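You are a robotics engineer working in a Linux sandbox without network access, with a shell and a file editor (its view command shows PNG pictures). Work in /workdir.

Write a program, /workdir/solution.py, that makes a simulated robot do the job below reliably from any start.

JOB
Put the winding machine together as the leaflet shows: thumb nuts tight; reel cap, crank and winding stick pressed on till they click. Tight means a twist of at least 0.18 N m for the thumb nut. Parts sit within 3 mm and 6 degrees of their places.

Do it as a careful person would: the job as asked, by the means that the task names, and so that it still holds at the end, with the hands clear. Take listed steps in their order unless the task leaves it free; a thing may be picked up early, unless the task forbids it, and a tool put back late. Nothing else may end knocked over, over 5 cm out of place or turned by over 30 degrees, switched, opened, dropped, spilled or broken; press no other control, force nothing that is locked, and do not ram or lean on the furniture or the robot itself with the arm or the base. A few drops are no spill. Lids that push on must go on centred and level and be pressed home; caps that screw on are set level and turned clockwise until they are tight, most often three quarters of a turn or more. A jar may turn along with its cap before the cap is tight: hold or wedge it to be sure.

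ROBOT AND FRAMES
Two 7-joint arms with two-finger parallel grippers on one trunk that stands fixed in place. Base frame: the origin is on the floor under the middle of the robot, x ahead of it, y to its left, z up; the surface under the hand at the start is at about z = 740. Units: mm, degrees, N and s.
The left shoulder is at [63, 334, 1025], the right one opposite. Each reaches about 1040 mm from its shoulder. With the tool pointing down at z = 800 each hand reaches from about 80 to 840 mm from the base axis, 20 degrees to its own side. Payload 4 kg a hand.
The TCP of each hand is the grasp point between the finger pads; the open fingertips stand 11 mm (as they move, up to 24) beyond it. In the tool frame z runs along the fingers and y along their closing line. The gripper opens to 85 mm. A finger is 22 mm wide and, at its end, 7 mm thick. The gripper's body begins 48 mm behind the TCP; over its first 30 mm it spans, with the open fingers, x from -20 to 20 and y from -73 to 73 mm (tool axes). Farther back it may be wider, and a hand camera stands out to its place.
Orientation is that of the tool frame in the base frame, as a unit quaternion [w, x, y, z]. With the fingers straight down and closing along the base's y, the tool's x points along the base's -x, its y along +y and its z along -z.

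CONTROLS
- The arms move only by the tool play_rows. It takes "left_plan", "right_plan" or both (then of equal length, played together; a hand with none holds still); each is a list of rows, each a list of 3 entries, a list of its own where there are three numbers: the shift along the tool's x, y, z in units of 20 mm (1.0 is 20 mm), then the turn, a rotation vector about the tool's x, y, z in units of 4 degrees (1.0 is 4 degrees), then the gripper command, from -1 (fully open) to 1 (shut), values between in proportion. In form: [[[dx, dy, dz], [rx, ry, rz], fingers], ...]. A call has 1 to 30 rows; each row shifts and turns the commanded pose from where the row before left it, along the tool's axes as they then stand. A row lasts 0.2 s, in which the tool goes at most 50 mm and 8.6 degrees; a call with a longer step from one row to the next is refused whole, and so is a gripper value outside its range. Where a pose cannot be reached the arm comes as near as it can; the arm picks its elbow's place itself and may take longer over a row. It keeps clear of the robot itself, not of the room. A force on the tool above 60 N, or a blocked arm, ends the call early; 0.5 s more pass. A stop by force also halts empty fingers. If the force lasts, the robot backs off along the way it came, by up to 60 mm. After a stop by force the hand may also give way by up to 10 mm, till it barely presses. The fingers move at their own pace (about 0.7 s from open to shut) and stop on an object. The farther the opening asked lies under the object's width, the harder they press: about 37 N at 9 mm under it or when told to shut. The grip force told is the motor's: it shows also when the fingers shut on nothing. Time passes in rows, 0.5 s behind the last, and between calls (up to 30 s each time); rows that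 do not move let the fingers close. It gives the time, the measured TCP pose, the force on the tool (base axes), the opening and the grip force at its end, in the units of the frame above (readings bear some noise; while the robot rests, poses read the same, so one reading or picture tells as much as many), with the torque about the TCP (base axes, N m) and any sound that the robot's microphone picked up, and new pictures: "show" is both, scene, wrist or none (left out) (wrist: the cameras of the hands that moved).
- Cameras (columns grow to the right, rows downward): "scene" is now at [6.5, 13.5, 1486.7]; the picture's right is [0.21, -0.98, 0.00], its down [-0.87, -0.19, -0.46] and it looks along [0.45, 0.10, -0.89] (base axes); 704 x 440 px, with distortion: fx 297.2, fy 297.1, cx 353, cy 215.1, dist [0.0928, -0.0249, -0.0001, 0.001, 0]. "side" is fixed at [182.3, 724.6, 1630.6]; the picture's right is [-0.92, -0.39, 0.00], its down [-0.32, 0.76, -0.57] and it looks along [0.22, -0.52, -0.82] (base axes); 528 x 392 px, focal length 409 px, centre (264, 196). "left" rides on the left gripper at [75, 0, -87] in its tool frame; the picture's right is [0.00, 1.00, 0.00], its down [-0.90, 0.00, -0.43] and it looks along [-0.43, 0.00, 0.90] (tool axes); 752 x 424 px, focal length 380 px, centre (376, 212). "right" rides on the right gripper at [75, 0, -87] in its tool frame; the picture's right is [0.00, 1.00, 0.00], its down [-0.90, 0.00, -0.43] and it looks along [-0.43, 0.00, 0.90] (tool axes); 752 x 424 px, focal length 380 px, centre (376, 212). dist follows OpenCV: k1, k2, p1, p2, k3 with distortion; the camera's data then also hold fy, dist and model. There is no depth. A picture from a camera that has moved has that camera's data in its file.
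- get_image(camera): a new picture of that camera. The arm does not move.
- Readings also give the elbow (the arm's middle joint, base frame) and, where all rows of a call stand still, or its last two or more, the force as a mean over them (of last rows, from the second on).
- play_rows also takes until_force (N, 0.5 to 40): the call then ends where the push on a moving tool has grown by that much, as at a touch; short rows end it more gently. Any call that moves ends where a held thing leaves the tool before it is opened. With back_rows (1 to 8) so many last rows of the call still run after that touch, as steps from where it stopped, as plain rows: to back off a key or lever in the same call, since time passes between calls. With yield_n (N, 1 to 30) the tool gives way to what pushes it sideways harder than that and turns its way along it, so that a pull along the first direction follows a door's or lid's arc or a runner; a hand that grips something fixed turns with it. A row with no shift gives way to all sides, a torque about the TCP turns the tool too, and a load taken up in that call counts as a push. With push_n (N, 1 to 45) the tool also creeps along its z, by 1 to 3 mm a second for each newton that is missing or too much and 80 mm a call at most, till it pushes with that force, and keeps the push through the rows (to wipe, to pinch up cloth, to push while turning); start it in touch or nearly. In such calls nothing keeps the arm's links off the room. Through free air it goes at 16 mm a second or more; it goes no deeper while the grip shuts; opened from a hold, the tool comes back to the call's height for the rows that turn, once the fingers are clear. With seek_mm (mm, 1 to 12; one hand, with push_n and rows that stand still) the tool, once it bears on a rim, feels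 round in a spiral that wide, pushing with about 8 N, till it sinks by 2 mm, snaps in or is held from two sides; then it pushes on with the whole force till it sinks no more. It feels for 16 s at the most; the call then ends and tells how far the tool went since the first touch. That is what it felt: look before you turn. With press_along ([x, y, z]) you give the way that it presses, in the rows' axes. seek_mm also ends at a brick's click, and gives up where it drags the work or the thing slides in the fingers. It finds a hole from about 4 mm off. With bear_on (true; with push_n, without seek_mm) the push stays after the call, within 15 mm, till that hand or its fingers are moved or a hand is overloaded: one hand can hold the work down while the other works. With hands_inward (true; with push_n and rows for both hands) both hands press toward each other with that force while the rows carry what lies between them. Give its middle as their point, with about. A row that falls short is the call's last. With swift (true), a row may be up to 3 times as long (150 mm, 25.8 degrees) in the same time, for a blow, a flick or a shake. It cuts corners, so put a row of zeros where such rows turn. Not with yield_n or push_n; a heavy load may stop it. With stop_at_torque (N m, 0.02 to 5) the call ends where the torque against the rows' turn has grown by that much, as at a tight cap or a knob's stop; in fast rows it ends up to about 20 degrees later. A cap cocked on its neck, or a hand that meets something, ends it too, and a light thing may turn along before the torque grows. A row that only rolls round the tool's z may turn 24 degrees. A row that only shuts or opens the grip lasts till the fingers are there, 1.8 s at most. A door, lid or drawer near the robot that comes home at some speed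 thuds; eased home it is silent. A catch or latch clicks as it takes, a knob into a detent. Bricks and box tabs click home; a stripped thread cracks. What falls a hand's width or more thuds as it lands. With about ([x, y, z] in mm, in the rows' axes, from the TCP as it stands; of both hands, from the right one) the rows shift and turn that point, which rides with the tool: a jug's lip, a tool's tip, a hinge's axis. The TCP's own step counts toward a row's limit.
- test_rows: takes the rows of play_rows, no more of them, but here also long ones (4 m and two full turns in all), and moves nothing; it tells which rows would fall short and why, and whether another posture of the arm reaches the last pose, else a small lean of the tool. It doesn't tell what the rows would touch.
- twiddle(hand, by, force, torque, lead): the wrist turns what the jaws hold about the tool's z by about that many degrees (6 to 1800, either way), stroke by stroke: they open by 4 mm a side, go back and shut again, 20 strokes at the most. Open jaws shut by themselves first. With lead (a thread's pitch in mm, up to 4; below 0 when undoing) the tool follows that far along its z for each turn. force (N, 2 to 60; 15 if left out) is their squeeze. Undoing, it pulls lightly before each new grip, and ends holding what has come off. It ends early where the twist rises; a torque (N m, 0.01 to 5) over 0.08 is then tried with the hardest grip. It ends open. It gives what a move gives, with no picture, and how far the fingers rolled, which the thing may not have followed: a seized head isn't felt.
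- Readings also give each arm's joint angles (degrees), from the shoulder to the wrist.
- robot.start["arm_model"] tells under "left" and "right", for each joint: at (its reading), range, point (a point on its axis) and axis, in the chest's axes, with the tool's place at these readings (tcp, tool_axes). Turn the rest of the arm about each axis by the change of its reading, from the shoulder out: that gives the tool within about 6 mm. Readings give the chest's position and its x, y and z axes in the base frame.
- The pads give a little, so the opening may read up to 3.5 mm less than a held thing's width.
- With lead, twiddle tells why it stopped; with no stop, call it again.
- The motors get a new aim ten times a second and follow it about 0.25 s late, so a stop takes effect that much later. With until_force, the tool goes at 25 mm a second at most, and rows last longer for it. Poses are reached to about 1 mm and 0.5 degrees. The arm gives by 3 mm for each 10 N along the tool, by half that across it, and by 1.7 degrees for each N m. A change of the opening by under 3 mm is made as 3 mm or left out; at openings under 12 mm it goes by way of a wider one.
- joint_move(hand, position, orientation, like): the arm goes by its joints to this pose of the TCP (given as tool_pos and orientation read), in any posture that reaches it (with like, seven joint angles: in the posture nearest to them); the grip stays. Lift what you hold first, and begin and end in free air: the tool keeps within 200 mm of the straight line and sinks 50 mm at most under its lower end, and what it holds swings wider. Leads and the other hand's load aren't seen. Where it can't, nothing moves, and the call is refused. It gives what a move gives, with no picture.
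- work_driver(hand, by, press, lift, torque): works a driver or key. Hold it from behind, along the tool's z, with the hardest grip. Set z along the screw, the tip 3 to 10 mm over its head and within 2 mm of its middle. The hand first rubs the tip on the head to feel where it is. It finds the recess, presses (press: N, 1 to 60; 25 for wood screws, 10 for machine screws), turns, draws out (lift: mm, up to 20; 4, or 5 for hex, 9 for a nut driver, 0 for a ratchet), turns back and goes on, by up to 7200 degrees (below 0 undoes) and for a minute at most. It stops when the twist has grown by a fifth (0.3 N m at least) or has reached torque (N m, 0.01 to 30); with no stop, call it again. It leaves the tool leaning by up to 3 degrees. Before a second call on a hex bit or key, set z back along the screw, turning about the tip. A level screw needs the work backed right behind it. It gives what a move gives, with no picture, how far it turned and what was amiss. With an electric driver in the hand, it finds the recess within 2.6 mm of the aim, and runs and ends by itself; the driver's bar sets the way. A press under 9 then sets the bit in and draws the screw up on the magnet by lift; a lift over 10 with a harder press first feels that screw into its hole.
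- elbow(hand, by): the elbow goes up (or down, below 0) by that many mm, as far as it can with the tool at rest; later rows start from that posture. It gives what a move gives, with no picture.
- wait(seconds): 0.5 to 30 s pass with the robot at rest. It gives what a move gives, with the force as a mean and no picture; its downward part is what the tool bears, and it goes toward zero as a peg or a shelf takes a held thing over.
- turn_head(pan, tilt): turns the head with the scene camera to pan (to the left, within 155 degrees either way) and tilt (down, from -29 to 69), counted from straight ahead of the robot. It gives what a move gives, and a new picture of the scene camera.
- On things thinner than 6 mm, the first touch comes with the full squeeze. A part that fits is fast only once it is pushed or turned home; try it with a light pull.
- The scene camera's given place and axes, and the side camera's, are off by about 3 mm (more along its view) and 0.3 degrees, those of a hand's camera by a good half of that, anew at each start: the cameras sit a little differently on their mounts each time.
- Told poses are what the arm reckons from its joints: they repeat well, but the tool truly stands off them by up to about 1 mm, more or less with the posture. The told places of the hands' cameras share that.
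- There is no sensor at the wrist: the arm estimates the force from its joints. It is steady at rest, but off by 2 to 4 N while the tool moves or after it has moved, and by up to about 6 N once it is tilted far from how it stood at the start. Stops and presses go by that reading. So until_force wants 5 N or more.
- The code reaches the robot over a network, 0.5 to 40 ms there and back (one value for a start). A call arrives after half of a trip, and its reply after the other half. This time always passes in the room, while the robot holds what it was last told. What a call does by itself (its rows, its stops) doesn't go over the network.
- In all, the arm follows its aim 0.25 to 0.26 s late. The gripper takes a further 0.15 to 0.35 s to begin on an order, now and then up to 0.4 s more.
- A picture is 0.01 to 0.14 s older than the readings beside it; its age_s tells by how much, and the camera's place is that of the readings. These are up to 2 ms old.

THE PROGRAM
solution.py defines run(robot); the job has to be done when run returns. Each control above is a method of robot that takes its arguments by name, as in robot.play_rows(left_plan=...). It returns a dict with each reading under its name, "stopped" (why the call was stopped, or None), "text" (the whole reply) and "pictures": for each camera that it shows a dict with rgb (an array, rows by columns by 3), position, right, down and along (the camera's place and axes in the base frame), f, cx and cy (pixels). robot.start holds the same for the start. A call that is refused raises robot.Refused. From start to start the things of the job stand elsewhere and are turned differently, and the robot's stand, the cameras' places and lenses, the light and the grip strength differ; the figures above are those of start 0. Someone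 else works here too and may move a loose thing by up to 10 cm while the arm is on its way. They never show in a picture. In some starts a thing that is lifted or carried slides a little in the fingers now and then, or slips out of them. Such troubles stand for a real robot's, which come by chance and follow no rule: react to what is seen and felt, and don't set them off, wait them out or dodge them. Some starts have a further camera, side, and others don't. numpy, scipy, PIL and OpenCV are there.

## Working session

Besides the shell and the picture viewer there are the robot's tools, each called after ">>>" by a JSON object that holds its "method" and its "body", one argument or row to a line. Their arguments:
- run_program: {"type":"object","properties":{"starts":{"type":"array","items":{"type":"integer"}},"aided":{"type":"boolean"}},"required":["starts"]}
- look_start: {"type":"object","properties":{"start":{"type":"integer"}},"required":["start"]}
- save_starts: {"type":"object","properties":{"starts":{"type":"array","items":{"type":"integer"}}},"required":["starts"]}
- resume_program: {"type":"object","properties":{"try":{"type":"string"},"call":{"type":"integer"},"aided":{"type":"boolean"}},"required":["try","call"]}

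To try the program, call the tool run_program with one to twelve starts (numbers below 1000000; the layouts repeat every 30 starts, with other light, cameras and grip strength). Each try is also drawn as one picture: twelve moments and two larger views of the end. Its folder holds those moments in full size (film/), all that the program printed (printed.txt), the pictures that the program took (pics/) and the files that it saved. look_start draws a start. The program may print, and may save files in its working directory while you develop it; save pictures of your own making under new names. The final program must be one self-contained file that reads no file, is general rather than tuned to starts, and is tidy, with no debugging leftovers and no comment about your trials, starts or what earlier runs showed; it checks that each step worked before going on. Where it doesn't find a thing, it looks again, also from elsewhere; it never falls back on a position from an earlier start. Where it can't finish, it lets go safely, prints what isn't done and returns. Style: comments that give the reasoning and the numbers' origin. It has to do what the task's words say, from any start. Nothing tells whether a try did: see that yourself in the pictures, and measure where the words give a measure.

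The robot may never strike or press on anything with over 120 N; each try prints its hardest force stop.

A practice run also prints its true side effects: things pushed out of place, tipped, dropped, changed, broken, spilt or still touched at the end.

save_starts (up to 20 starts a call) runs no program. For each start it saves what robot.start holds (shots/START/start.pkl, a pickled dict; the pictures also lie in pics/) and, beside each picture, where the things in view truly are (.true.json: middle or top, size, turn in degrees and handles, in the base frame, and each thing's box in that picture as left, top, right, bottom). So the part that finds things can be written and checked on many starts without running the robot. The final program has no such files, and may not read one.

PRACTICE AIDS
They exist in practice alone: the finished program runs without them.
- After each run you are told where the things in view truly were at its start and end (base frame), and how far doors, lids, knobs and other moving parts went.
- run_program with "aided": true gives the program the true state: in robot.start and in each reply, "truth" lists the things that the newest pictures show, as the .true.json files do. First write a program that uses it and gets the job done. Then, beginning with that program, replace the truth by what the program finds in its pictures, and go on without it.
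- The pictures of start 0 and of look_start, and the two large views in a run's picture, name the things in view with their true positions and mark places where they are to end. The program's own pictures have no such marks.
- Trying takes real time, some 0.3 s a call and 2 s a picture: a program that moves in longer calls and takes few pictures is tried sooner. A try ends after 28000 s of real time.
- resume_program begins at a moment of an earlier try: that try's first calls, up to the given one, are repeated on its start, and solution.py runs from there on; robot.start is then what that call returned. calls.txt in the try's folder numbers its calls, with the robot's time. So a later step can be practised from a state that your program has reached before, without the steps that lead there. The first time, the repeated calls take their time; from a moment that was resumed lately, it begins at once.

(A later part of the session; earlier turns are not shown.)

```bash
cd /workdir && cat src/g_arm.py src/h_plan.py
```

```text
# ---------------------------------------------------------------- the arms

DOWN = np.diag([-1.0, 1.0, -1.0])       # fingers down, camera on the robot's side
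# The hand camera in the tool's frame, from the robot's description.
HAND_CAMERA = Pose((75, 0, -87), np.column_stack([(0, 1, 0), unit(np.array([-0.9034, 0, -0.4288])),
                                                  unit(np.array([-0.4288, 0, 0.9034]))]))


def pointing_down(yaw):
    return turn(UP, yaw) @ DOWN


def upright(tool):
    """The tool's pose with its tilt taken out."""
    axis = np.cross(tool.R[:, 2], -UP)
    if np.linalg.norm(axis) < 1e-9:
        return tool
    return Pose(tool.t, turn(axis, angle_between(tool.R[:, 2], -UP)) @ tool.R)


def tip_reach(opening):
    """How far the fingertips stand beyond the TCP. The fingers swing on 57 mm
    links; this gives the stated 11 mm when open and 24 mm when shut."""
    return math.sqrt(57.15 ** 2 - (opening / 2 - 4.9) ** 2) - 32.7


def grip_command(opening):
    return float(np.clip(1 - opening / 42.5, -1, 1))


@lru_cache(None)
def hand_model(opening):
    """Boxes round the fingers, their links, the body and the wrist."""
    tip, inner = tip_reach(opening), opening / 2
    boxes = [Box((-20, -38 - inner * 0.83, -80), (20, 38 + inner * 0.83, -48)),
             Box((-46, -46, -320), (80, 46, -105)), Box((-38, -42, -105), (38, 42, -70))]
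    for side in (-1, 1):
        for half, y0, y1, z0, z1 in ((11, inner, inner + 7.5, tip - 40, tip),
                                     (8, inner + 7, inner + 14, tip - 40, tip - 14),
                                     (14, inner + 2, inner + 28, tip - 62, tip - 36),
                                     (20, 0.5 * inner + 6, inner + 24, -60, tip - 44)):
            ys = sorted((side * y0, side * y1))
            boxes.append(Box((-half, ys[0], z0), (half, ys[1], z1)))
    return Model(boxes, spacing=3.0)


@lru_cache(None)
def hand_points(*openings):
    """Points all over the hand and its camera at these openings, fingertips first."""
    models = [hand_model(opening) for opening in openings] + [Model([Box((40, -46, -130), (95, 46, -78))], spacing=4.0)]
    points = np.vstack([part for model in models for part in [model.skin] + [line[0] for line in model.creases]])
    points = points[points[:, 2] > -150]
    return points[np.argsort(-points[:, 2])]


class Trouble(Exception):
    """A move went wrong. where is the place to look over before trying again."""

    def __init__(self, what, where=None):
        super().__init__(what)
        self.where = where


class Arm:
    """One arm. Rows are relative, so the commanded pose is kept here as aim."""

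    def __init__(self, link, name):
        self.link, self.name = link, name
        self.side = 1 if name == 'left' else -1
        model = link.robot.start['arm_model'][name]
        points = np.array(model['point'])
        self.shoulder = np.array([*points[0, :2], points[1, 2]]) + link.reading['chest position']
        self.upper = np.linalg.norm(points[3] - points[1])
        self.fore = np.linalg.norm(points[5] - points[3])
        self.hand = np.linalg.norm(model['tcp'] - points[5])
        self.aim = self.pose
        self.asked = self.opening
        self.load = None
        self.barred = []        # poses that the arm has failed to reach
        # Far enough out for the other arm to work anywhere within its reach.
        self.parking = Pose((330, 600 * self.side, 1080), pointing_down(90 * self.side))
        # Found by looking: how its camera sits, what that shows for grey, and where it sees the plate.
        self.mount_error, self.grey, self.plate = Pose(), (0, 0, 0), None

    def read(self, what):
        return self.link.reading[f'{self.name}_{what}']

    @property
    def pose(self):
        w, x, y, z = self.read('orientation')
        return Pose(self.read('tool_pos'), Rotation.from_quat([x, y, z, w]).as_matrix())

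    @property
    def opening(self):
        return self.read('grip_width')

    @property
    def force(self):
        return np.array(self.read('ft_force'))

    def load_height(self, goal):
        """How far the held part is above a pose."""
        return (self.pose @ self.load.pose).t[2] - goal.t[2]

    def joints_for(self, pose):
        """Joint angles for a pose with the elbow straight up, or None."""
        to_wrist = pose.t - self.hand * pose.R[:, 2] - self.shoulder
        span = np.linalg.norm(to_wrist)
        cosine = (span ** 2 - self.upper ** 2 - self.fore ** 2) / (2 * self.upper * self.fore)
        if abs(cosine) > 1:
            return None
        elbow, azimuth = math.acos(cosine), heading(to_wrist)
        lift = math.acos(to_wrist[2] / span) - math.atan2(self.fore * math.sin(elbow),
                                                          self.upper + self.fore * cosine)
        forearm = turn(UP, azimuth) @ turn((0, 1, 0), math.degrees(lift + elbow))
        w = forearm.T @ pose.R
        roll, spin = math.atan2(w[1, 2], w[0, 2]), math.atan2(-w[2, 1], w[2, 0])
        return np.degrees([-self.side * math.radians(azimuth), lift, 0, elbow,
                           self.side * roll, math.acos(np.clip(w[2, 2], -1, 1)), self.side * spin])

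    def spine(self, pose, q):
        """Points along the arm's middle, from the shoulder to the TCP, at joint angles q."""
        elbow = self.shoulder + turn(UP, -self.side * q[0]) @ turn((0, 1, 0), q[1]) @ (self.upper * UP)
        joints = [self.shoulder, elbow, pose.t - self.hand * pose.R[:, 2], pose.t]
        return np.vstack([np.linspace(a, b, 5) for a, b in zip(joints, joints[1:])])

    @cached_property
    def parked_partner(self):
        return self.spine(self.parking, self.joints_for(self.parking)) * [1, -1, 1]

    def slack(self, pose):
        """Degrees to spare at the joint nearest to its end or to a singular
        posture; below zero the pose is out of reach. The robot also keeps the
        middles of its arms some 150 mm apart."""
        q = self.joints_for(pose)
        if q is None or any(np.linalg.norm(pose.t - other.t) < 130 and np.trace(pose.R.T @ other.R) > 2.5
                            for other in self.barred):      # within 41 degrees
            return -90.0
        slack = min(q[3] - 5, 145 - q[3], 115 - q[5], q[5] - 12, 120 - abs(q[4]), 168 - abs(q[6]), 120 - abs(q[0]))
        if slack > 0 and self.side * pose.t[1] < 0:
            apart = np.linalg.norm(self.spine(pose, q)[:, None] - self.parked_partner, axis=-1).min()
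            return min(slack, (apart - 190) / 4)
        return slack

    def within_reach(self, pose):
        """The pose, drawn in toward easy reach till the arm can take it."""
        away = (pose.t - self.shoulder) * [1, 1, 0]
        inward = unit(away) * np.sign(450 - np.linalg.norm(away))
        return next((p for p in (pose.shifted(d * inward) for d in range(0, 300, 2)) if self.slack(p) > 2), pose)

    def path(self, start, goal, step, degrees=8.0):
        """Poses on the straight way to goal. The wrist rolls the way round
        that its last joint allows."""
        cross = np.cross(start.R[:, 2], goal.R[:, 2])
        tilt = angle_between(start.R[:, 2], goal.R[:, 2])
        axis = cross if np.linalg.norm(cross) > 1e-9 else UP
        roll = heading((start.R.T @ turn(axis, -tilt) @ goal.R)[:, 0])
        q0, q1 = self.joints_for(start), self.joints_for(goal)
        if q0 is not None and q1 is not None:
            wrist = self.read('joint angles')[6] if start is self.aim else q0[6]
            roll += 360 * round((self.side * (q1[6] - wrist) - roll) / 360)
        n = max(1, math.ceil(np.linalg.norm(goal.t - start.t) / step), math.ceil(math.hypot(tilt, roll) / degrees))
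        return [Pose(start.t + s * (goal.t - start.t), turn(axis, s * tilt) @ start.R @ turn(UP, s * roll))
                for s in np.arange(1, n + 1) / n]

    def play(self, poses, **options):
        """Follows the poses, one a row. Returns why it stopped early, or None."""
        while poses:
            poses = self.path(self.aim, poses[0], 49, 8.5) + poses[1:]
            rows, at = [], self.aim
            for pose in poses[:30]:
                step = at.inverse() @ pose
                rows.append([(step.t / 20).round(6).tolist(), (np.degrees(rotvec(step.R)) / 4).round(6).tolist(),
                             grip_command(self.asked)])
                at = pose
            reply = self.link.call('play_rows', **{f'{self.name}_plan': rows}, **options)
            stopped = reply['stopped'] or next((f'{key}: {reply[key]}' for key in reply if 'out of reach' in key), None)
            # An aim that is not the robot's own would send long moves astray. Poses are
            # reached to about 1 mm and 0.5 degrees; beyond that, the measured one is nearer.
            error = at.inverse() @ self.pose
            astray = np.linalg.norm(error.t) > 3 or np.linalg.norm(rotvec(error.R)) > math.radians(0.6)
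            if astray and not options: log('    astray', error.t.round(1), np.degrees(rotvec(error.R)).round(1))  # DEV
            self.aim = self.pose if stopped or astray or 'push_n' in options else at
            if stopped:
                return stopped
            poses = poses[30:]
        return None

    def move(self, *goals, step=40.0, **options):
        """Goes straight from goal to goal, resting a row at each so that no corner is cut."""
        poses, at = [], self.aim
        for goal in goals:
            if np.linalg.norm(goal.t - at.t) > 0.01 or not np.allclose(goal.R, at.R, atol=1e-4):
                poses += self.path(at, goal, step) + [goal]
            at = goal
        stopped = self.play(poses + [at], **options)
        if not stopped and not options and np.linalg.norm(self.aim.t - at.t) > 3:       # the aim was astray
            stopped = self.play(self.path(self.aim, at, step) + [at])
        return stopped

    def settle(self, goal):
        """Goes to a pose close by and takes out the arm's lag, of up to 2 mm.
        Part of that is friction, which the next move releases, hence the 0.7."""
        stopped = self.move(goal, step=15)
        for _ in range(2):
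            error = np.concatenate([goal.t - self.pose.t, rotvec(goal.R @ self.pose.R.T)])
            if stopped or np.linalg.norm(error[:3]) + 100 * np.linalg.norm(error[3:]) < 0.6:
                break
            stopped = self.move(self.aim.twisted(0.7 * error, self.aim.t))
        return stopped

    def set_opening(self, opening):
        self.asked = opening
        self.play([self.aim] * 2)

    def take_posture(self, pose):
        """Goes to pose by the joints, elbow up, whatever the posture was. Tells whether it could."""
        x, y, z, w = Rotation.from_matrix(pose.R).as_quat()
        try:
            stopped = self.link.call('joint_move', hand=self.name, position=pose.t.tolist(), orientation=[w, x, y, z],
                                     like=self.joints_for(pose).tolist())['stopped']
        except self.link.robot.Refused:
            log('joint_move refused')  # DEV
            return False
        self.aim = self.pose if stopped else pose
        return not stopped

    def look(self):
        picture = self.link.call('get_image', camera=self.name)['pictures'][self.name]
        view = View(picture, self.mount_error, self.grey)
        view.tool = view.told @ HAND_CAMERA.inverse()       # finer than the rounded quaternion
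        view.blockers.append((hand_model(round(self.opening)), view.tool))
        return view


class Link:
    """The robot, its newest readings and the number of clicks heard so far."""

    def __init__(self, robot):
        self.robot, self.reading, self.clicks = robot, dict(robot.start), 0

    def call(self, control, **arguments):
        reply = getattr(self.robot, control)(**arguments)
        self.reading.update(reply)
        self.clicks += any(sound in str(reply.get('heard')) for sound in ('click', 'snap'))
        CALLS[0] += 1  # DEV
        if reply.get('heard'): log('   HEARD', reply['heard'])  # DEV
        return reply


# ---------------------------------------------------------------- planning a move

def top_of(thing):
    return max(thing.pose(solid.vertices())[:, 2].max() for solid in thing.model.solids)


class Ground:
    """Height maps of all that stands on the table, in 1 mm cells, with things
    widened by 0 to 4 mm. The hand comes and goes vertically, so it is clear
    on its whole way if it ends above them."""

    CORNER, SIZE = np.array([100, -850]), np.array([900, 1700])

    def __init__(self, things):
        heights = np.full(self.SIZE[::-1], 10 * TABLE, np.uint16)      # in tenths of a mm
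        solids = [thing.pose(solid.vertices()) for thing in things for solid in thing.model.solids]
        for corners in sorted(solids, key=lambda corners: corners[:, 2].max()):
            hull = cv2.convexHull(np.round((corners[:, :2] - self.CORNER) * 16).astype(np.int32))
            cv2.fillConvexPoly(heights, hull, round(10 * corners[:, 2].max()), shift=4)
        self.maps = [cv2.dilate(heights, cv2.getStructuringElement(cv2.MORPH_ELLIPSE, (k, k))) for k in (1, 3, 5, 7, 9)]

    def heights(self, points, widened=0):
        i, j = np.clip(np.round(points[:, :2] - self.CORNER).astype(int), 0, self.SIZE - 1).T
        return self.maps[widened][j, i] / 10

    def room(self, pose, points):
        """Roughly the millimetres to spare beside the points: 0 to 5. They must pass 1.2 mm over things."""
        for some in (points[:150], points):
            placed = pose(some)
            if (placed[:, 2] < self.heights(placed) + 1.2).any():
                return 0
        return 1 + sum(bool((placed[:, 2] > self.heights(placed, k) + 1.2).all()) for k in (1, 2, 3, 4))


# Where a part may be gripped: a frame in which the fingers close along y, the
# width there, and from where to where along that frame's z it is so wide.
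OWN = Pose()
GRIPS = {'spindle wheel': [(OWN, 12, 18, 46)], 'drive wheel': [(OWN, 12, 18, 46)], 'idler wheel': [(OWN, 38, 3, 13)],
         'sleeve': [(OWN, 18, 4, 20)], 'bridge bar': [(OWN, 28, 0, 8)], 'thumb nut': [(OWN, 25.5, 5, 13)],
         'disc': [(OWN, 26, 2, 7)], 'spring': [(OWN, 13, 3, 16)], 'roller': [(OWN, 20, 2, 24)],
         'reel': [(OWN, 50, 2, 26)], 'cap': [(OWN, 18, 4, 13)], 'stick': [(OWN, 28, 3, 12)],
         'crank': [(OWN, 19, 2, 13),
                   (level(36, 0, 0, 90), 14, 17, 34),                                       # by its knob
                   (Pose((0, 0, 6.75), np.roll(np.eye(3), 1, 0)), 13.5, -8, 8)]}            # by its hub's faces
GAPE = 10.0     # mm by which the fingers come and go wider than the part


class Hold:
    """A way to hold a part: the TCP's pose in the part's frame, and how good a grip that is."""

    def __init__(self, kind, hand, width, merit):
        self.kind, self.hand, self.width, self.merit = kind, hand, width, merit
        self.points = hand_points(width + 2, width + GAPE)

    @cached_property
    def fits(self):
        """Whether the pads alone touch the part."""
        return not MODELS[self.kind].contains(self.hand(self.points), 0.7).any()


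@lru_cache(None)
def holds(kind, lean):
    """The holds in which the hand leans by so many degrees from a grip's axis,
    in families of one orientation, the best of each first."""
    families = []
    for frame, width, low, high in GRIPS[kind] if lean else GRIPS[kind][:1]:
        line, tip = np.outer(np.arange(low, high + 0.1, 0.5), UP), tip_reach(width)
        for flip in (0, 180) if lean or kind not in ROUND else (0,):
            R, family = turn((0, 1, 0), lean) @ pointing_down(flip), []
            # A nut must be held in the middle to be turned.
            for across in (0,) if kind == 'thumb nut' and not lean else (0, -3, 3, -6, 6):
                for depth in range(-9, 22):
                    hand = Pose(((low + high) // 2 + 0.5) * UP - R @ (across, 0, tip - depth), R)
                    x, _, z = hand.local(line).T
                    contact = 0.5 * ((np.abs(x) < 10) & (z < tip - 0.4) & (z > tip - 34)).sum()     # on the pads
                    if contact >= 3.5:
                        merit = 1.5 * math.log(contact) - 0.15 * abs(across) - 0.01 * depth
                        family.append(Hold(kind, frame @ hand, width, merit))
            families.append(sorted(family, key=lambda hold: -hold.merit))
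    return families


class Load(Thing):
    """A part in a hand. Its pose is in the tool's frame."""

    def __init__(self, kind, pose, hold):
        super().__init__(kind, pose)
        self.hold = hold

    def find_in(self, view):
        """The part may have slid down or swung about the line of closing."""
        free = freedom(0.7, 0.1, 0.7, 0.2, 1, 0 if self.kind in ROUND else 1, axes=view.tool.R)
        tries = [fit(self.model, (view.tool @ self.pose).shifted(-slide * UP), [view], free) for slide in (0, 2, 4, 7)]
        supports = [edge_support(self.model, pose, [view]) for pose in tries]
        best = int(np.argmax(np.array(supports) - [0, 0.05, 0.07, 0.09]))
        log('   slides', np.round(supports, 2), (view.tool.local(tries[best].t) - self.pose.t).round(1))  # DEV
        if supports[best] > 0.4:
            self.pose = view.tool.inverse() @ tries[best]


def alike(kind, pose, step):
    """The poses in which a part looks just the same."""
    poses = [pose]
    if kind in REVERSIBLE:
        poses.append(pose @ Pose(MODELS[kind].hi[2] * UP, turn((0, 1, 0), 180)))
    if kind == 'bridge bar':
        poses += [p @ level(0, 0, 0, 180) for p in poses]
    if kind in ROUND:       # lying, one of them has its x straight up
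        return [p @ level(0, 0, 0, heading(p.R[2]) * (abs(p.R[2, 2]) < 0.999) + yaw)
                for p in poses for yaw in range(0, 360, step)]
    return poses


# An arm, with a hold, takes a thing from the pose start to the pose goal.
Move = namedtuple('Move', 'arm thing hold start goal worth')


def reachable(arm, poses, hand, least_slack):
    """Those of a part's poses at which the arm can hold it so, there and
    above, each with its ease, the easiest first. Beyond 60 degrees of tilt the
    hand's body comes too close to the table."""
    rated = []
    for pose in poses:
        tool = pose @ hand
        tilt = angle_between(tool.R[:, 2], -UP)
        if tilt < 60 and (slack := min(arm.slack(tool), arm.slack(tool.shifted(35 * UP)))) > least_slack:
            twist = abs(wrap(heading(tool.R[:, 1]) - 90 - 90 * arm.side))
            across = max(0, -arm.side * tool.t[1])      # into the other arm's half
            rated.append((math.log(min(slack, 25)) - twist / 300 - tilt / 100 - across / 200, pose))
    return sorted(rated, key=lambda pair: -pair[0])


def roomiest(ground, hold, rated):
    """The best of the rated poses for a hold, as (room, ease, pose)."""
    best = (0, -np.inf, None)
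    for ease, pose in rated:
        if 5 + ease <= best[0] + best[1]:
            break
        room = ground.room(pose @ hold.hand, hold.points)
        if room and room + ease > best[0] + best[1]:
            best = (room, ease, pose)
    return best


def best_move(arm, ground, thing, goals, leans, least_room, least_slack):
    """The best way for an arm to bring a thing to one of the goals, or None."""
    starts, best = alike(thing.kind, thing.pose, 5), None
    for family in (family for lean in leans for family in holds(thing.kind, lean)):
        picks = reachable(arm, starts, family[0].hand, least_slack)
        puts = reachable(arm, goals, family[0].hand, least_slack) if picks else []
        for hold in family if puts else ():
            if best and hold.merit + 5 + picks[0][0] + puts[0][0] <= best.worth:
                break
            pick_room, pick_ease, start = roomiest(ground, hold, picks)
            if pick_room >= least_room and hold.fits:
                put_room, put_ease, goal = roomiest(ground, hold, puts)
                worth = hold.merit + min(pick_room, put_room) + pick_ease + put_ease
                if put_room >= least_room and (not best or worth > best.worth):
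                    best = Move(arm, thing, hold, start, goal, worth)
    return best
```

```bash
cd /workdir && cat src/i_bench.py src/k_dev.py
```

```text
# ---------------------------------------------------------------- the table

class GiveUp(Exception):
    """The job cannot be finished."""


class Bench:
    """What has been found on the table, and the arms' ways over it."""

    def __init__(self, link):
        self.link, self.arms = link, [Arm(link, 'left'), Arm(link, 'right')]
        self.trays, self.fixtures, self.loose = [], [], []
        self.mounted = []       # (kind, pose in the plate's frame)
        self.unseen = []        # what the fingers have met where nothing was known to be
        self.mistaken = []      # doubtful finds that a closer look has not borne out

    def machine(self, arm):
        return [Thing('plate', arm.plate, PLATE)] + [Thing(kind, arm.plate @ pose) for kind, pose in self.mounted]

    def ground(self, arm, without=None):
        things = self.machine(arm) + self.fixtures + self.loose + self.unseen + [Thing('leaflet', arm.plate, LEAFLET)]
        return Ground([thing for thing in things + [Thing('felt', tray, FELT) for tray in self.trays]
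                       if thing is not without])

    def floor(self, plan):
        """Heights of the table, the trays and the plate at these places."""
        heights = np.full(plan.shape[:-1], TABLE)
        for pose, half in [(tray, (128, 143)) for tray in self.trays] + [(self.arms[0].plate, PLATE.hi[:2])]:
            heights[(np.abs((plan - pose.t[:2]) @ pose.R[:2, :2]) < half).all(-1)] = pose.t[2]
        return heights

    def nearest_arms(self, point):
        return sorted(self.arms, key=lambda arm: np.linalg.norm(point - arm.shoulder))

    def travel(self, arm, goal):
        """Up, across with the hand upright and 10 mm over everything, and down
        to goal. The other arm makes way first."""
        for other in self.arms:
            if other is not arm and np.linalg.norm(other.aim.t - other.parking.t) > 20:
                self.travel(other, other.parking)
        # The tallest loose part is the stick, and it may have been moved to anywhere.
        ceiling = 10 + max([TABLE + TRAY_FLOOR + MODELS['stick'].hi[2]]
                           + [TABLE + PLATE_THICKNESS + pose.t[2] + MODELS[kind].hi[2] for kind, pose in self.mounted])
        points = hand_points(round(arm.opening), round(max(arm.asked, arm.opening)))
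        if arm.load:
            points = np.vstack([points, arm.load.pose(arm.load.model.skin)])
        way = [arm.aim, upright(arm.aim), upright(goal), goal]
        swept = [pose for a, b in zip(way, way[1:]) for pose in arm.path(a, b, np.inf)] + way[:1]
        height = ceiling - min((points @ pose.R[2]).min() for pose in swept)
        way = [arm.within_reach(Pose([*pose.t[:2], max(height, pose.t[2])], pose.R)) for pose in way]
        if stopped := arm.move(*way, goal):
            log('travel stopped', arm.pose.t.round(), goal.t.round(), short(self.link))  # DEV
            place = arm.pose.t
            if 'other arm' in stopped:      # from there it is only let go toward its own side
                arm.move(arm.aim.shifted((10, 90 * arm.side, 30)), step=49)
            if 'out of reach' in stopped:
                # In trying, it may have wound itself into another posture. A move by
                # the joints undoes that, but needs free air all round.
                arm.barred.append(goal)
                arm.move(arm.aim.shifted((height - arm.aim.t[2] + 60) * UP))
                arm.move(Pose((430, arm.aim.t[1], 1080), arm.aim.R))
                if arm.pose.t[2] > height + 50:
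                    arm.take_posture(arm.parking)
            raise Trouble(f'the {arm.name} arm was stopped on its way ({stopped})', place)

    def overviews(self, arm, place):
        """Pictures in which to seek something large: the head's first one, then new ones from elsewhere."""
        yield View(self.link.robot.start['pictures']['scene'])
        for yaw in (0, 90):
            self.travel(arm, arm.within_reach(Pose([*place[:2], 1080], pointing_down(yaw * arm.side))))
            yield arm.look()
        self.travel(arm, arm.parking)
        yield View(self.link.call('turn_head', pan=heading(place), tilt=55)['pictures']['scene'])

    def find_plate(self, arm):
        """Finds the plate, which lies crosswise ahead, and calibrates the arm's camera on it."""
        ahead = np.array([560, 0, TABLE + PLATE_THICKNESS])
        for overview in self.overviews(arm, ahead):
            rough, _ = find_patch(overview, greenness, (280, 130), ahead, 350, range(-120, -59, 3))
            views = []
            for yaw in (200, 110, 20):
                R = pointing_down(yaw * arm.side)
                self.travel(arm, arm.within_reach(Pose(rough.t + 115 * UP + 10 * R[:, 0], R)))
                views.append(arm.look())
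            mount_error, plate, support = calibrate(views, rough)
            log('plate', arm.name, mount_error.t.round(1), plate.t.round(1), round(heading(plate.R[:, 0]), 2), round(support, 2))  # DEV
            if support > 0.6:
                arm.mount_error, arm.plate = mount_error, plate
                return
        raise GiveUp('the base plate was not found')

    def find_tray(self, arm):
        """Finds the tray on the arm's side of the plate. Gives a sweep of it and of the table beside it."""
        beside = arm.plate((-310 * arm.side, -10, TRAY_FLOOR - PLATE_THICKNESS))
        for overview in self.overviews(arm, beside):
            rough, _ = find_patch(overview, greyness, (240, 266), beside, 90, range(-114, -65, 2))
            area = rough @ level(-30 * arm.side, 0, 0)
            views = self.photograph(arm, area)
            tray = locate(FELT, rough, views)
            log('tray', arm.name, tray.t.round(1), round(edge_support(FELT, tray, views), 2))  # DEV
            if edge_support(FELT, tray, views) > 0.4:
                felt = tray([(x, y, 0) for x in range(-110, 111, 11) for y in range(-120, 121, 12)])
                colours = np.vstack([sample(view.rgb, view.project(felt)[None])[0][view.sees(felt)] for view in views])
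                arm.grey = np.median(log_colour(colours), 0)
                for view in views:
                    view.grey = arm.grey
                self.trays.append(tray)
                self.fixtures.append(Thing('tray', tray, RIM))
                return self.sweep(arm, area, views)
        raise GiveUp(f'the {arm.name} tray was not found')

    def photograph(self, arm, area):
        """Five overlapping pictures along the x of an area, from the robot's middle outward."""
        views, arm.asked = [], 85
        for outward in range(-130, 191, 80):
            R = pointing_down(heading(area.R[:, 0]) + 90 + 90 * arm.side)
            self.travel(arm, arm.within_reach(Pose(area((-arm.side * outward, 0, 150)), R)))
            views.append(arm.look())
        return views

    def sweep(self, arm, area, views):
        """What at least two of those pictures show."""
        for view in views:
            view.blockers += [(thing.model, thing.pose) for thing in self.machine(arm)[1:]]
        corners = area([(-arm.side * outward, y, 0) for outward in (-180, 240) for y in (-170, 200)])
        return Sweep(views, corners.min(0), corners.max(0), self.floor)

    def take_stock(self, arm, sweeps):
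        """Seeks in the sweeps the parts that are unaccounted for."""
        missing = KIT - Counter([thing.kind for thing in self.loose] + [kind for kind, _ in self.mounted])
        for thing in recognise(sweeps, missing, self.machine(arm) + self.fixtures + self.loose + self.mistaken):
            self.loose.append(self.grounded(thing))
            (len(missing) < 8 or thing.score < .5 or thing.tilt > 3) and log('found', thing.kind, thing.middle.round(), round(thing.tilt), round(thing.score, 2))  # DEV
            on_trestles = thing.kind == 'bridge bar' and thing.pose.t[2] > TABLE + TRAY_FLOOR + 9
            if on_trestles and all(other.kind != 'trestle' for other in self.fixtures):
                self.fixtures += [Thing('trestle', thing.pose @ level(x, 0, -TRESTLE.hi[2]), TRESTLE) for x in (-40, 40)]

    def grounded(self, thing):
        """Sets a part that is seen standing at about floor height exactly on the floor, which is known better."""
        gap = thing.pose.t[2] - self.floor(thing.pose.t[None, :2])[0]
        if thing.tilt < 4 and abs(gap) < 2:
            thing.pose = thing.pose.shifted(-gap * UP)
        return thing

    def get_bearings(self):
        sweeps = []
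        for arm in self.arms:       # elbows up, from whatever posture they were left in
            if not any(arm.take_posture(Pose((x, y * arm.side, 1080), pointing_down(yaw * arm.side)))
                       for x, y in ((330, 600), (380, 380), (480, 200)) for yaw in (90, 0, 180)):
                raise GiveUp(f'the {arm.name} arm cannot take its working posture')
        for arm in self.arms:
            self.find_plate(arm)
            sweeps.append(self.find_tray(arm))
        self.take_stock(self.arms[0], sweeps)

    def survey(self, place):
        """Looks the table over round a place, forgets what is no longer there and seeks what is missing."""
        arm = self.nearest_arms(place)[0]
        u, v, _ = arm.plate.local(place)
        area = arm.plate @ level(u, np.clip(v, -90, 30), 0)     # clear of the leaflet, and over the table
        sweep = self.sweep(arm, area, self.photograph(arm, area))
        self.loose = [thing for thing in self.loose if sum(view.sees(thing.middle[None])[0] for view in sweep.views) < 3
                      or self.grounded(thing.measure(sweep.views)).score > LIKELY]
        self.take_stock(arm, [sweep])

    def find(self, kind):
        """The loose parts of a kind. If none is known, the table is searched, then searched from other places."""
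        plate = self.arms[0].plate
        places = [plate((u, v, 0)) for v, us in ((-40, (-320, 0, 320)), (30, (-160, 160, -480, 480)), (-90, (-250, 0, 250)))
                  for u in us]
        while not (things := [thing for thing in self.loose if thing.kind == kind]):
            if not places:
                raise GiveUp(f'no {kind} was found')
            if len(places) == 3:    # the close look may have been the one that erred
                self.mistaken = []
            self.survey(places.pop(0))
        return things

    def resting_places(self, ground, kind, standing):
        """Free poses in which to set a part down for a while, standing or lying:
        on the table before the plate, where both arms reach, or in a tray."""
        spots = [self.arms[0].plate((u, v, -PLATE_THICKNESS)) for u in (0, -60, 60) for v in (-115, -145)]
        spots += [tray((x, y, 0)) for tray in self.trays for x in (-60, 0, 60) for y in (-70, 0)]
        if not standing:
            stances = [plan.stance for plan in ways_to_rest(kind) if 20 < angle_between(plan.stance.R[:, 2], UP) < 160]
            poses = [level(*spot, yaw) @ stance for spot in spots for yaw in range(0, 360, 30) for stance in stances]
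        elif kind == 'crank':
            # It tips over on a flat floor, so its arm is laid on a tray's rim, which is 1 mm too high for it.
            poses = [tray @ level(0, 0, 0, yaw) @ Pose((inside - 33, along, 0.2), turn((0, 1, 0), -1.4))
                     for tray in self.trays for yaw, inside in ((0, 125), (90, 140), (180, 125), (270, 140))
                     for along in range(-90, 91, 30)]
        else:
            poses = [level(*spot, yaw) for spot in spots for yaw in range(0, 360, 30)]
        return [pose for pose in poses if ground.room(pose.shifted(2.5 * UP), MODELS[kind].skin) == 5]
import time  # DEV
LOG = []  # DEV
def log(*a, quiet=False):  # DEV
    line = ' '.join(str(x) for x in a).replace('np.float64', '')  # DEV
    with open('log.txt', 'a') as f: f.write(f'{CALLS[0]:4d} {line}\n')  # DEV
    if a[0] in ('END',): print(line, 'wall', round(time.time() - T0))  # DEV
T0 = time.time(); CALLS = [0]  # DEV
def short(L):  # DEV
    t = L.reading['text']  # DEV
    return ' | '.join(l[:110] for l in t.split('\n') if not l.startswith(('left_', 'right_', 't:', 'chest', 'head', 'truth', 'left joints', 'right joints')))[:300]  # DEV

def true(L, thing):  # DEV
    T = L.reading.get('truth')  # DEV
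    if not T: return ''  # DEV
    t = min(T, key=lambda t: np.linalg.norm(np.array(t['centre']) - thing.middle))  # DEV
    return f"TRUE {t['name'][-6:]} {(np.array(t['centre']) - thing.middle).round(1)} " + ' '.join(f'{k}={t[k]}' for k in ('tilt', 'yaw') if k in t and (t['tilt'] if k == 'tilt' else 'crank' in t['name'] or 'bar' in t['name']))  # DEV
```

```bash
cd /workdir && cat src/j_job.py
```

```text
# ---------------------------------------------------------------- the job

def on_pin(kind, pin, height):
    return f'{kind} on the {pin} pin', kind, level(*PINS[pin][:2], height)


# The leaflet's steps, with each part's seat in the plate's frame. The heights
# add up from the washers (3 mm) and the parts' own sizes.
STEPS = [on_pin('spindle wheel', 'spindle', 3), on_pin('idler wheel', 'idler', 3), on_pin('drive wheel', 'drive', 3),
         on_pin('sleeve', 'left stud', 0), on_pin('sleeve', 'right stud', 0),
         ('bridge bar over the studs', 'bridge bar', level(36, 30, 20)),
         on_pin('thumb nut', 'left stud', 28), on_pin('thumb nut', 'right stud', 28),
         on_pin('disc', 'tension', 0), on_pin('disc', 'tension', 8), on_pin('spring', 'tension', 16),
         on_pin('thumb nut', 'tension', 31), on_pin('roller', 'roller', 0), on_pin('reel', 'reel', 0),
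         on_pin('cap', 'reel', 28), on_pin('crank', 'drive', 41), on_pin('stick', 'spindle', 42)]
PRESSED = ('cap', 'crank', 'stick')
PITCH, THREAD = 1.25, 7.5       # mm: the studs' pitch, and how far over its seat a nut is set on
TIGHT, FIRM = 0.2, 0.33         # N m: a little over what the job asks, and about all that the fingers can pass on
TOUCH = 8                       # N: well over the error of the force reading
LEANS = [0] + [sign * lean for lean in (15, 35, 55, 75, 90, 105, 125, 145) for sign in (1, -1)]


class Job:
    def __init__(self, robot):
        self.link = Link(robot)
        self.bench = Bench(self.link)

    def first_move(self, ground, thing, seat, moves, room, slack):
        """The first of so many moves that bring a part to its seat, or None. The
        moves before the last set it down: to hand it on to the other arm, to
        stand it up, or to lay it so that it can be stood up."""
        for arm in self.bench.nearest_arms(thing.middle):
            if moves == 1:
                goals = alike(thing.kind, arm.plate @ seat, 5) if thing.standing else []
            else:
                goals = self.bench.resting_places(ground, thing.kind, moves == 2)
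            for _ in range(8):
                move = best_move(arm, ground, thing, goals, (0,) if moves == 1 else LEANS, room, slack)
                if not move:
                    break
                # Later moves need wider margins, as a part never ends quite where it is put.
                if moves == 1 or self.first_move(ground, Thing(thing.kind, move.goal), seat, moves - 1, 4, 8):
                    return move
                goals = [goal for goal in goals if np.linalg.norm(goal.t - move.goal.t) > 80
                         or not (thing.kind in ROUND and moves == 2 or np.allclose(goal.R, move.goal.R, atol=0.1))]
        return None

    def next_move(self, kind, seat):
        """The next move toward filling a seat, and whether it is the last. Room
        to spare comes first, few moves second."""
        things = sorted(self.bench.find(kind), key=lambda thing: -thing.score)
        grounds = [self.bench.ground(self.bench.nearest_arms(thing.middle)[0], thing) for thing in things]
        for room in (3, 1):
            for moves in (1, 2, 3, 4):
                for thing, ground in zip(things, grounds):
                    if move := self.first_move(ground, thing, seat, moves, room, 3):
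                        return move, moves == 1
        raise Trouble(f'there is no room to take hold of the {kind}', things[0].middle)

    def take(self, move):
        """Looks at the part from straight above and from where the hand will go down, then grips it."""
        bench, arm, thing, hold = self.bench, move.arm, move.thing, move.hold
        hand, before = move.start @ hold.hand, thing.pose
        lift = (top_of(thing) + 10 - hand(hold.points)[:, 2].min()) * UP
        arm.asked = hold.width + GAPE
        R = upright(hand).R
        bench.travel(arm, arm.within_reach(Pose(thing.middle + 115 * UP - 55 * R[:, 0], R)))
        views = [arm.look()]
        bench.travel(arm, hand.shifted(lift))
        views.append(arm.look())
        for view in views:
            view.blockers += [(other.model, other.pose) for other in bench.loose + bench.machine(arm)[1:]
                              if other is not thing and np.linalg.norm(other.middle - thing.middle) < 120]
        doubtful = thing.score < SURE
        there = (thing.measure(views, 3, (8, 5, 3, 2, 1.5)).score > LIKELY
                 and edge_support(thing.model, thing.pose, views[1:]) > 0.35)
        sup = [round(edge_support(thing.model, thing.pose, [v]), 2) for v in views]  # DEV
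        change = bench.grounded(thing).pose @ before.inverse()
        start = change @ move.start
        log(' see', round(thing.score, 2), sup, (start.t - move.start.t).round(1), np.degrees(rotvec(change.R)).round(1), true(self.link, thing))  # DEV
        if not there:
            bench.loose.remove(thing)
            bench.mistaken += [thing] * doubtful
            raise Trouble(f'the {thing.kind} is not where it was seen', thing.middle)
        if np.linalg.norm((start @ hold.hand).t - hand.t) > 3 or np.linalg.norm(rotvec(change.R)) > math.radians(6):
            raise Trouble(f'the {thing.kind} lies a little otherwise than it was seen')

        hand = start @ hold.hand
        arm.settle(hand.shifted(lift))
        stopped = arm.move(arm.aim.shifted(-lift), step=4, until_force=TOUCH)
        if stopped and arm.pose.t[2] > hand.t[2] + 1.5:
            log(' blocked', (arm.pose.t - hand.t).round(1), arm.force)  # DEV
            bench.unseen += [Thing('unseen', arm.pose @ Pose((0, side * (arm.asked / 2 + 4), tip_reach(arm.asked))), TOUCHED)
                             for side in (-1, 1)]
            arm.move(hand.shifted(lift), step=15)
            raise Trouble(f'the fingers met something on their way to the {thing.kind}', thing.middle)
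        if not stopped and np.linalg.norm(arm.pose.t - hand.t) > 0.8:
            arm.settle(hand)
        held = arm.pose.inverse() @ start
        held.t[1] = hold.hand.inverse().t[1]        # the fingers centre it
        arm.set_opening(0)
        log(' grip', arm.opening, arm.force, (held.t - hold.hand.inverse().t).round(1))  # DEV
        bench.loose.remove(thing)
        if not hold.width - 4 < arm.opening < hold.width + 2:
            self.let_go(arm, hold.width, lift[2])
            raise Trouble(f'the fingers did not close properly on the {thing.kind}', thing.middle)
        arm.load = Load(thing.kind, held, hold)
        arm.move(arm.aim.shifted(lift), step=10)
        self.check_grip(arm)

    def check_grip(self, arm):
        if arm.opening < arm.load.hold.width - 5:
            kind, arm.load = arm.load.kind, None
            log(' LOST', arm.pose.t.round(), short(self.link))  # DEV
            raise Trouble(f'the {kind} slipped out of the fingers', arm.pose.t)

    def let_go(self, arm, width, rise):
        arm.set_opening(width + GAPE)
        arm.load = None
        arm.move(arm.aim.shifted(rise * UP), step=15)

    def hover(self, arm, goal):
        """Carries the part to 6 mm over whatever lies under its goal, and finds
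        how it now sits in the fingers. Gives its height over goal and the picture."""
        load = arm.load
        skin = goal(load.model.skin)
        height = 6 + max(0, (self.bench.ground(arm).heights(skin, 2) - skin[:, 2]).max())
        self.bench.travel(arm, (goal @ load.pose.inverse()).shifted(height * UP))
        self.check_grip(arm)
        view = arm.look()
        load.find_in(view)
        log('   hover', arm.opening, true(self.link, Thing(load.kind, view.tool @ load.pose)))  # DEV
        view.blockers.append((load.model, view.tool @ load.pose))
        return height, view

    def lower(self, arm, goal, height):
        """Lowers the part from that height to goal, till it bears on something."""
        arm.settle((goal @ arm.load.pose.inverse()).shifted(height * UP))
        unslid = arm.pose.t[2] - (goal @ arm.load.hold.hand).t[2]      # in case the picture has misled
        arm.move(arm.aim.shifted(-(max(height, unslid) + 2.5) * UP), step=2.5, until_force=TOUCH)
        log(' down', goal.local((arm.pose @ arm.load.pose).t).round(1), arm.force, short(self.link))  # DEV
        self.check_grip(arm)

    def set_down(self, arm, goal):
        load = arm.load
        self.lower(arm, goal, self.hover(arm, goal)[0])
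        thing = Thing(load.kind, goal)
        self.let_go(arm, load.hold.width, top_of(thing) + 10 - arm.pose(load.hold.points)[:, 2].min())
        self.bench.loose.append(thing)

    def mount(self, arm, goal):
        """Puts the held part on its pin, makes it fast there and checks it."""
        bench, load, clicks = self.bench, arm.load, self.link.clicks
        seat = arm.plate.inverse() @ goal
        # How high it may come to bear and yet be on the pin. The pin's top is 8 mm or more over any seat.
        limit = THREAD + 2.5 if load.kind == 'thumb nut' else 6.5 if load.kind in PRESSED else 3.5
        for _ in range(3):
            height, view = self.hover(arm, goal)
            # The arm's error changes with its posture, so the plate is measured again from here.
            view.blockers += [(thing.model, thing.pose) for thing in bench.machine(arm)[1:]]
            plate = fit(PLATE, arm.plate, [view], freedom(1, 1, 0.2, 0, 0, 0.3), (3, 2, 1.5))
            log(' plate', ((plate @ seat).t - goal.t).round(1), round(edge_support(PLATE, plate, [view]), 2))  # DEV
            if edge_support(PLATE, plate, [view]) < 0.35:       # half of what it shows at its worst
                self.put_aside(arm)
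                for each in bench.arms:
                    bench.find_plate(each)
                raise Trouble('the base plate was not where it had been seen')
            goal = plate @ seat
            self.lower(arm, goal, height)
            if arm.load_height(goal) > limit:
                arm.play([arm.aim] * 3, push_n=10, seek_mm=3)
                log(' seek', goal.local((arm.pose @ load.pose).t).round(1), arm.force, short(self.link))  # DEV
                self.check_grip(arm)
            if arm.load_height(goal) < limit:
                break
            arm.move(arm.aim.shifted((height - arm.load_height(goal)) * UP), step=10)
        else:
            raise Trouble(f'the {load.kind} did not go on')
        if load.kind == 'thumb nut':
            self.tighten(arm, goal)
        elif load.kind in PRESSED:
            # From about 20 N a part slides in the fingers; the stick alone is tall enough to bear on the palm then.
            self.press(arm, (16, 25, 35, 45, 45) if load.kind == 'stick' else (16,), clicks)
        thing, over = Thing(load.kind, goal), max(height, load.model.hi[2]) + 10
        self.let_go(arm, load.hold.width, goal.t[2] + over - arm.pose(load.hold.points)[:, 2].min())
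        if load.kind in PRESSED and self.link.clicks == clicks:
            self.press_from_above(arm, thing, clicks)
        if load.kind in PRESSED + ('thumb nut',): self.is_seen(arm, thing, (None,))  # DEV
        if not (self.link.clicks > clicks if load.kind in PRESSED
                else load.kind == 'thumb nut' or self.is_seen(arm, thing)):
            bench.loose.append(thing)       # if it is there, it will be put on afresh
            raise Trouble(f'the {load.kind} is not home')
        bench.mounted.append((load.kind, seat))

    def is_seen(self, arm, thing, yaws=(None, 90, 180)):
        """Whether a part shows on its seat, from here or else from another side.
        One picture gives a height to within about 3 mm."""
        seat = thing.pose
        for yaw in yaws:
            if yaw:
                R = pointing_down(yaw * arm.side)
                self.bench.travel(arm, arm.within_reach(Pose(thing.middle + 90 * UP - 20 * R[:, 0], R)))
            view = arm.look()
            view.blockers += [(other.model, other.pose) for other in self.bench.machine(arm)[1:]]
            seen = fit(thing.model, seat, [view], freedom(0.4, 0.4, 3, 0, 0, 0 if thing.kind in ROUND else 3),
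                       (6, 4, 2, 1.5))
            log(' seen', seat.local(seen.t).round(1), round(heading((seat.R.T @ seen.R)[:, 0]), 1), round(edge_support(thing.model, seen, [view]), 2), round(colour_support(thing.model, seen, [view]), 2), 'seat', true(self.link, thing))  # DEV
            if edge_support(thing.model, seen, [view]) > 0.45 and abs(seen.t[2] - seat.t[2]) < 4:
                return True
        return False

    def tighten(self, arm, seat):
        """Screws the held nut down till the wrist feels it tight, then gives it a firm last turn."""
        start, width, left, tight = arm.pose, arm.load.hold.width, THREAD, False
        for _ in range(9):
            degrees, twist = (30, FIRM) if tight else (700, TIGHT)
            reply = self.link.call('twiddle', hand=arm.name, by=degrees, force=15, torque=twist, lead=PITCH)
            left -= reply['fingers rolled'] / 360 * PITCH
            log('  twiddle', twist, (arm.pose.t - seat.t - (max(left, 0) + 27.5) * UP).round(1), arm.opening, arm.read('joint angles')[6], short(self.link), self.link.reading['t'])  # DEV
            # The fingers creep along the nut by up to 3 mm a call: their tips go back to 3.5 mm over its foot.
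            arm.aim = arm.pose
            arm.set_opening(width + GAPE)
            arm.settle(Pose((*start.t[:2], seat.t[2] + max(left, 0) + 3.5 + tip_reach(width)), start.R))
            if tight:
                return
            if 'nothing' in str(reply['stopped']) and not reply['fingers rolled']:
                arm.load = None
                raise Trouble('the thumb nut has left its stud', seat.t)
            # A twist that comes before most of the thread is used up is not the seat's.
            tight = 'torque asked' in str(reply['stopped']) and left < 2.5
        raise GiveUp('a thumb nut did not get tight')

    def press(self, arm, forces, clicks):
        """Pushes harder and harder till there is a click, giving way sideways so that the push stays straight."""
        for force in forces:
            if self.link.clicks == clicks:
                p0 = arm.pose.t  # DEV
                arm.play([arm.aim] * 8, push_n=force, yield_n=4)
                log('  press', force, (arm.pose.t - p0).round(1), arm.force, arm.opening, short(self.link))  # DEV
        arm.play([arm.aim] * 10, push_n=5)      # the push outlasts the call, so it is eased off
        log('  ease', arm.force, arm.opening, short(self.link))  # DEV

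    def press_from_above(self, arm, thing, clicks):
        """Presses a part that sits on its pin with the tips of the shut fingers."""
        top = thing.pose(thing.model.solids[0].hi[2] * UP)
        above = Pose(top + (tip_reach(0) + 8) * UP, upright(arm.aim).R)
        clear = arm.aim
        arm.set_opening(0)
        arm.settle(above)
        arm.move(arm.aim.shifted(-9 * UP), step=2.5, until_force=TOUCH)
        log('  top', (arm.pose.t - above.t + 8 * UP).round(1), arm.force)  # DEV
        self.press(arm, (25, 35, 45, 45), clicks)
        arm.move(clear, step=15)
        arm.set_opening(50)

    def put_aside(self, arm):
        """Frees the hand by setting its part down, in the way that it is held."""
        load, ground = arm.load, self.bench.ground(arm)
        places = [pose for standing in (True, False) for pose in self.bench.resting_places(ground, load.kind, standing)]
        _, _, goal = roomiest(ground, load.hold, reachable(arm, places, load.hold.hand, 8))
        if goal is None:
            raise GiveUp(f'there is no room to set the {load.kind} down')
        self.set_down(arm, goal)

    def free_hands(self):
        for arm in self.bench.arms:
            if arm.load:
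                self.check_grip(arm)
                self.put_aside(arm)

    def do_step(self, kind, seat):
        self.bench.unseen, self.bench.mistaken, doubtful = [], [], None
        for arm in self.bench.arms:
            arm.barred = []
        for _ in range(10):
            try:
                self.free_hands()
                if doubtful is not None:
                    place, doubtful = doubtful, None
                    self.bench.survey(place)
                move, direct = self.next_move(kind, seat)
                log('>', kind, move.arm.name, 'direct' if direct else 'prepare', 'worth', round(move.worth, 1), 'tilt', round(move.thing.tilt), 'hand', move.hold.hand.t.round(1), round(angle_between(move.hold.hand.R[:, 2], -UP)), 't', self.link.reading['t'])  # DEV
                self.take(move)
                if direct:
                    return self.mount(move.arm, move.goal)
                self.set_down(move.arm, move.goal)
            except Trouble as trouble:
                print(f'Trying again: {trouble}.')
                log('TROUBLE', trouble)  # DEV
                doubtful = doubtful if trouble.where is None else trouble.where
        raise GiveUp(f'the {kind} could not be fitted')

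    def withdraw(self):
        """Leaves nothing in the hands and takes them clear of the work."""
        for arm in sorted(self.bench.arms, key=lambda arm: arm.pose.t[2]):
            try:
                if arm.load:
                    self.put_aside(arm)
            except (GiveUp, Trouble):
                if arm.load:        # then it is left on whatever lies beneath
                    arm.move(arm.aim.shifted((TABLE - arm.aim.t[2]) * UP), step=4, until_force=TOUCH)
                    self.let_go(arm, arm.load.hold.width, 80)
            try:
                self.bench.travel(arm, arm.parking)
            except Trouble as trouble:
                print(f'Could not withdraw: {trouble}.')


def run(robot):
    job, done = Job(robot), 0
    try:
        job.bench.get_bearings()
        for _, kind, seat in STEPS:
            job.do_step(kind, seat)
            done += 1
    except (GiveUp, Trouble, robot.Refused) as reason:
        print(f'Stopped: {reason}. Not done: ' + '; '.join(name for name, _, _ in STEPS[done:]) + '.')
    job.withdraw()
    log('END', done, job.link.reading['t'])  # DEV
```

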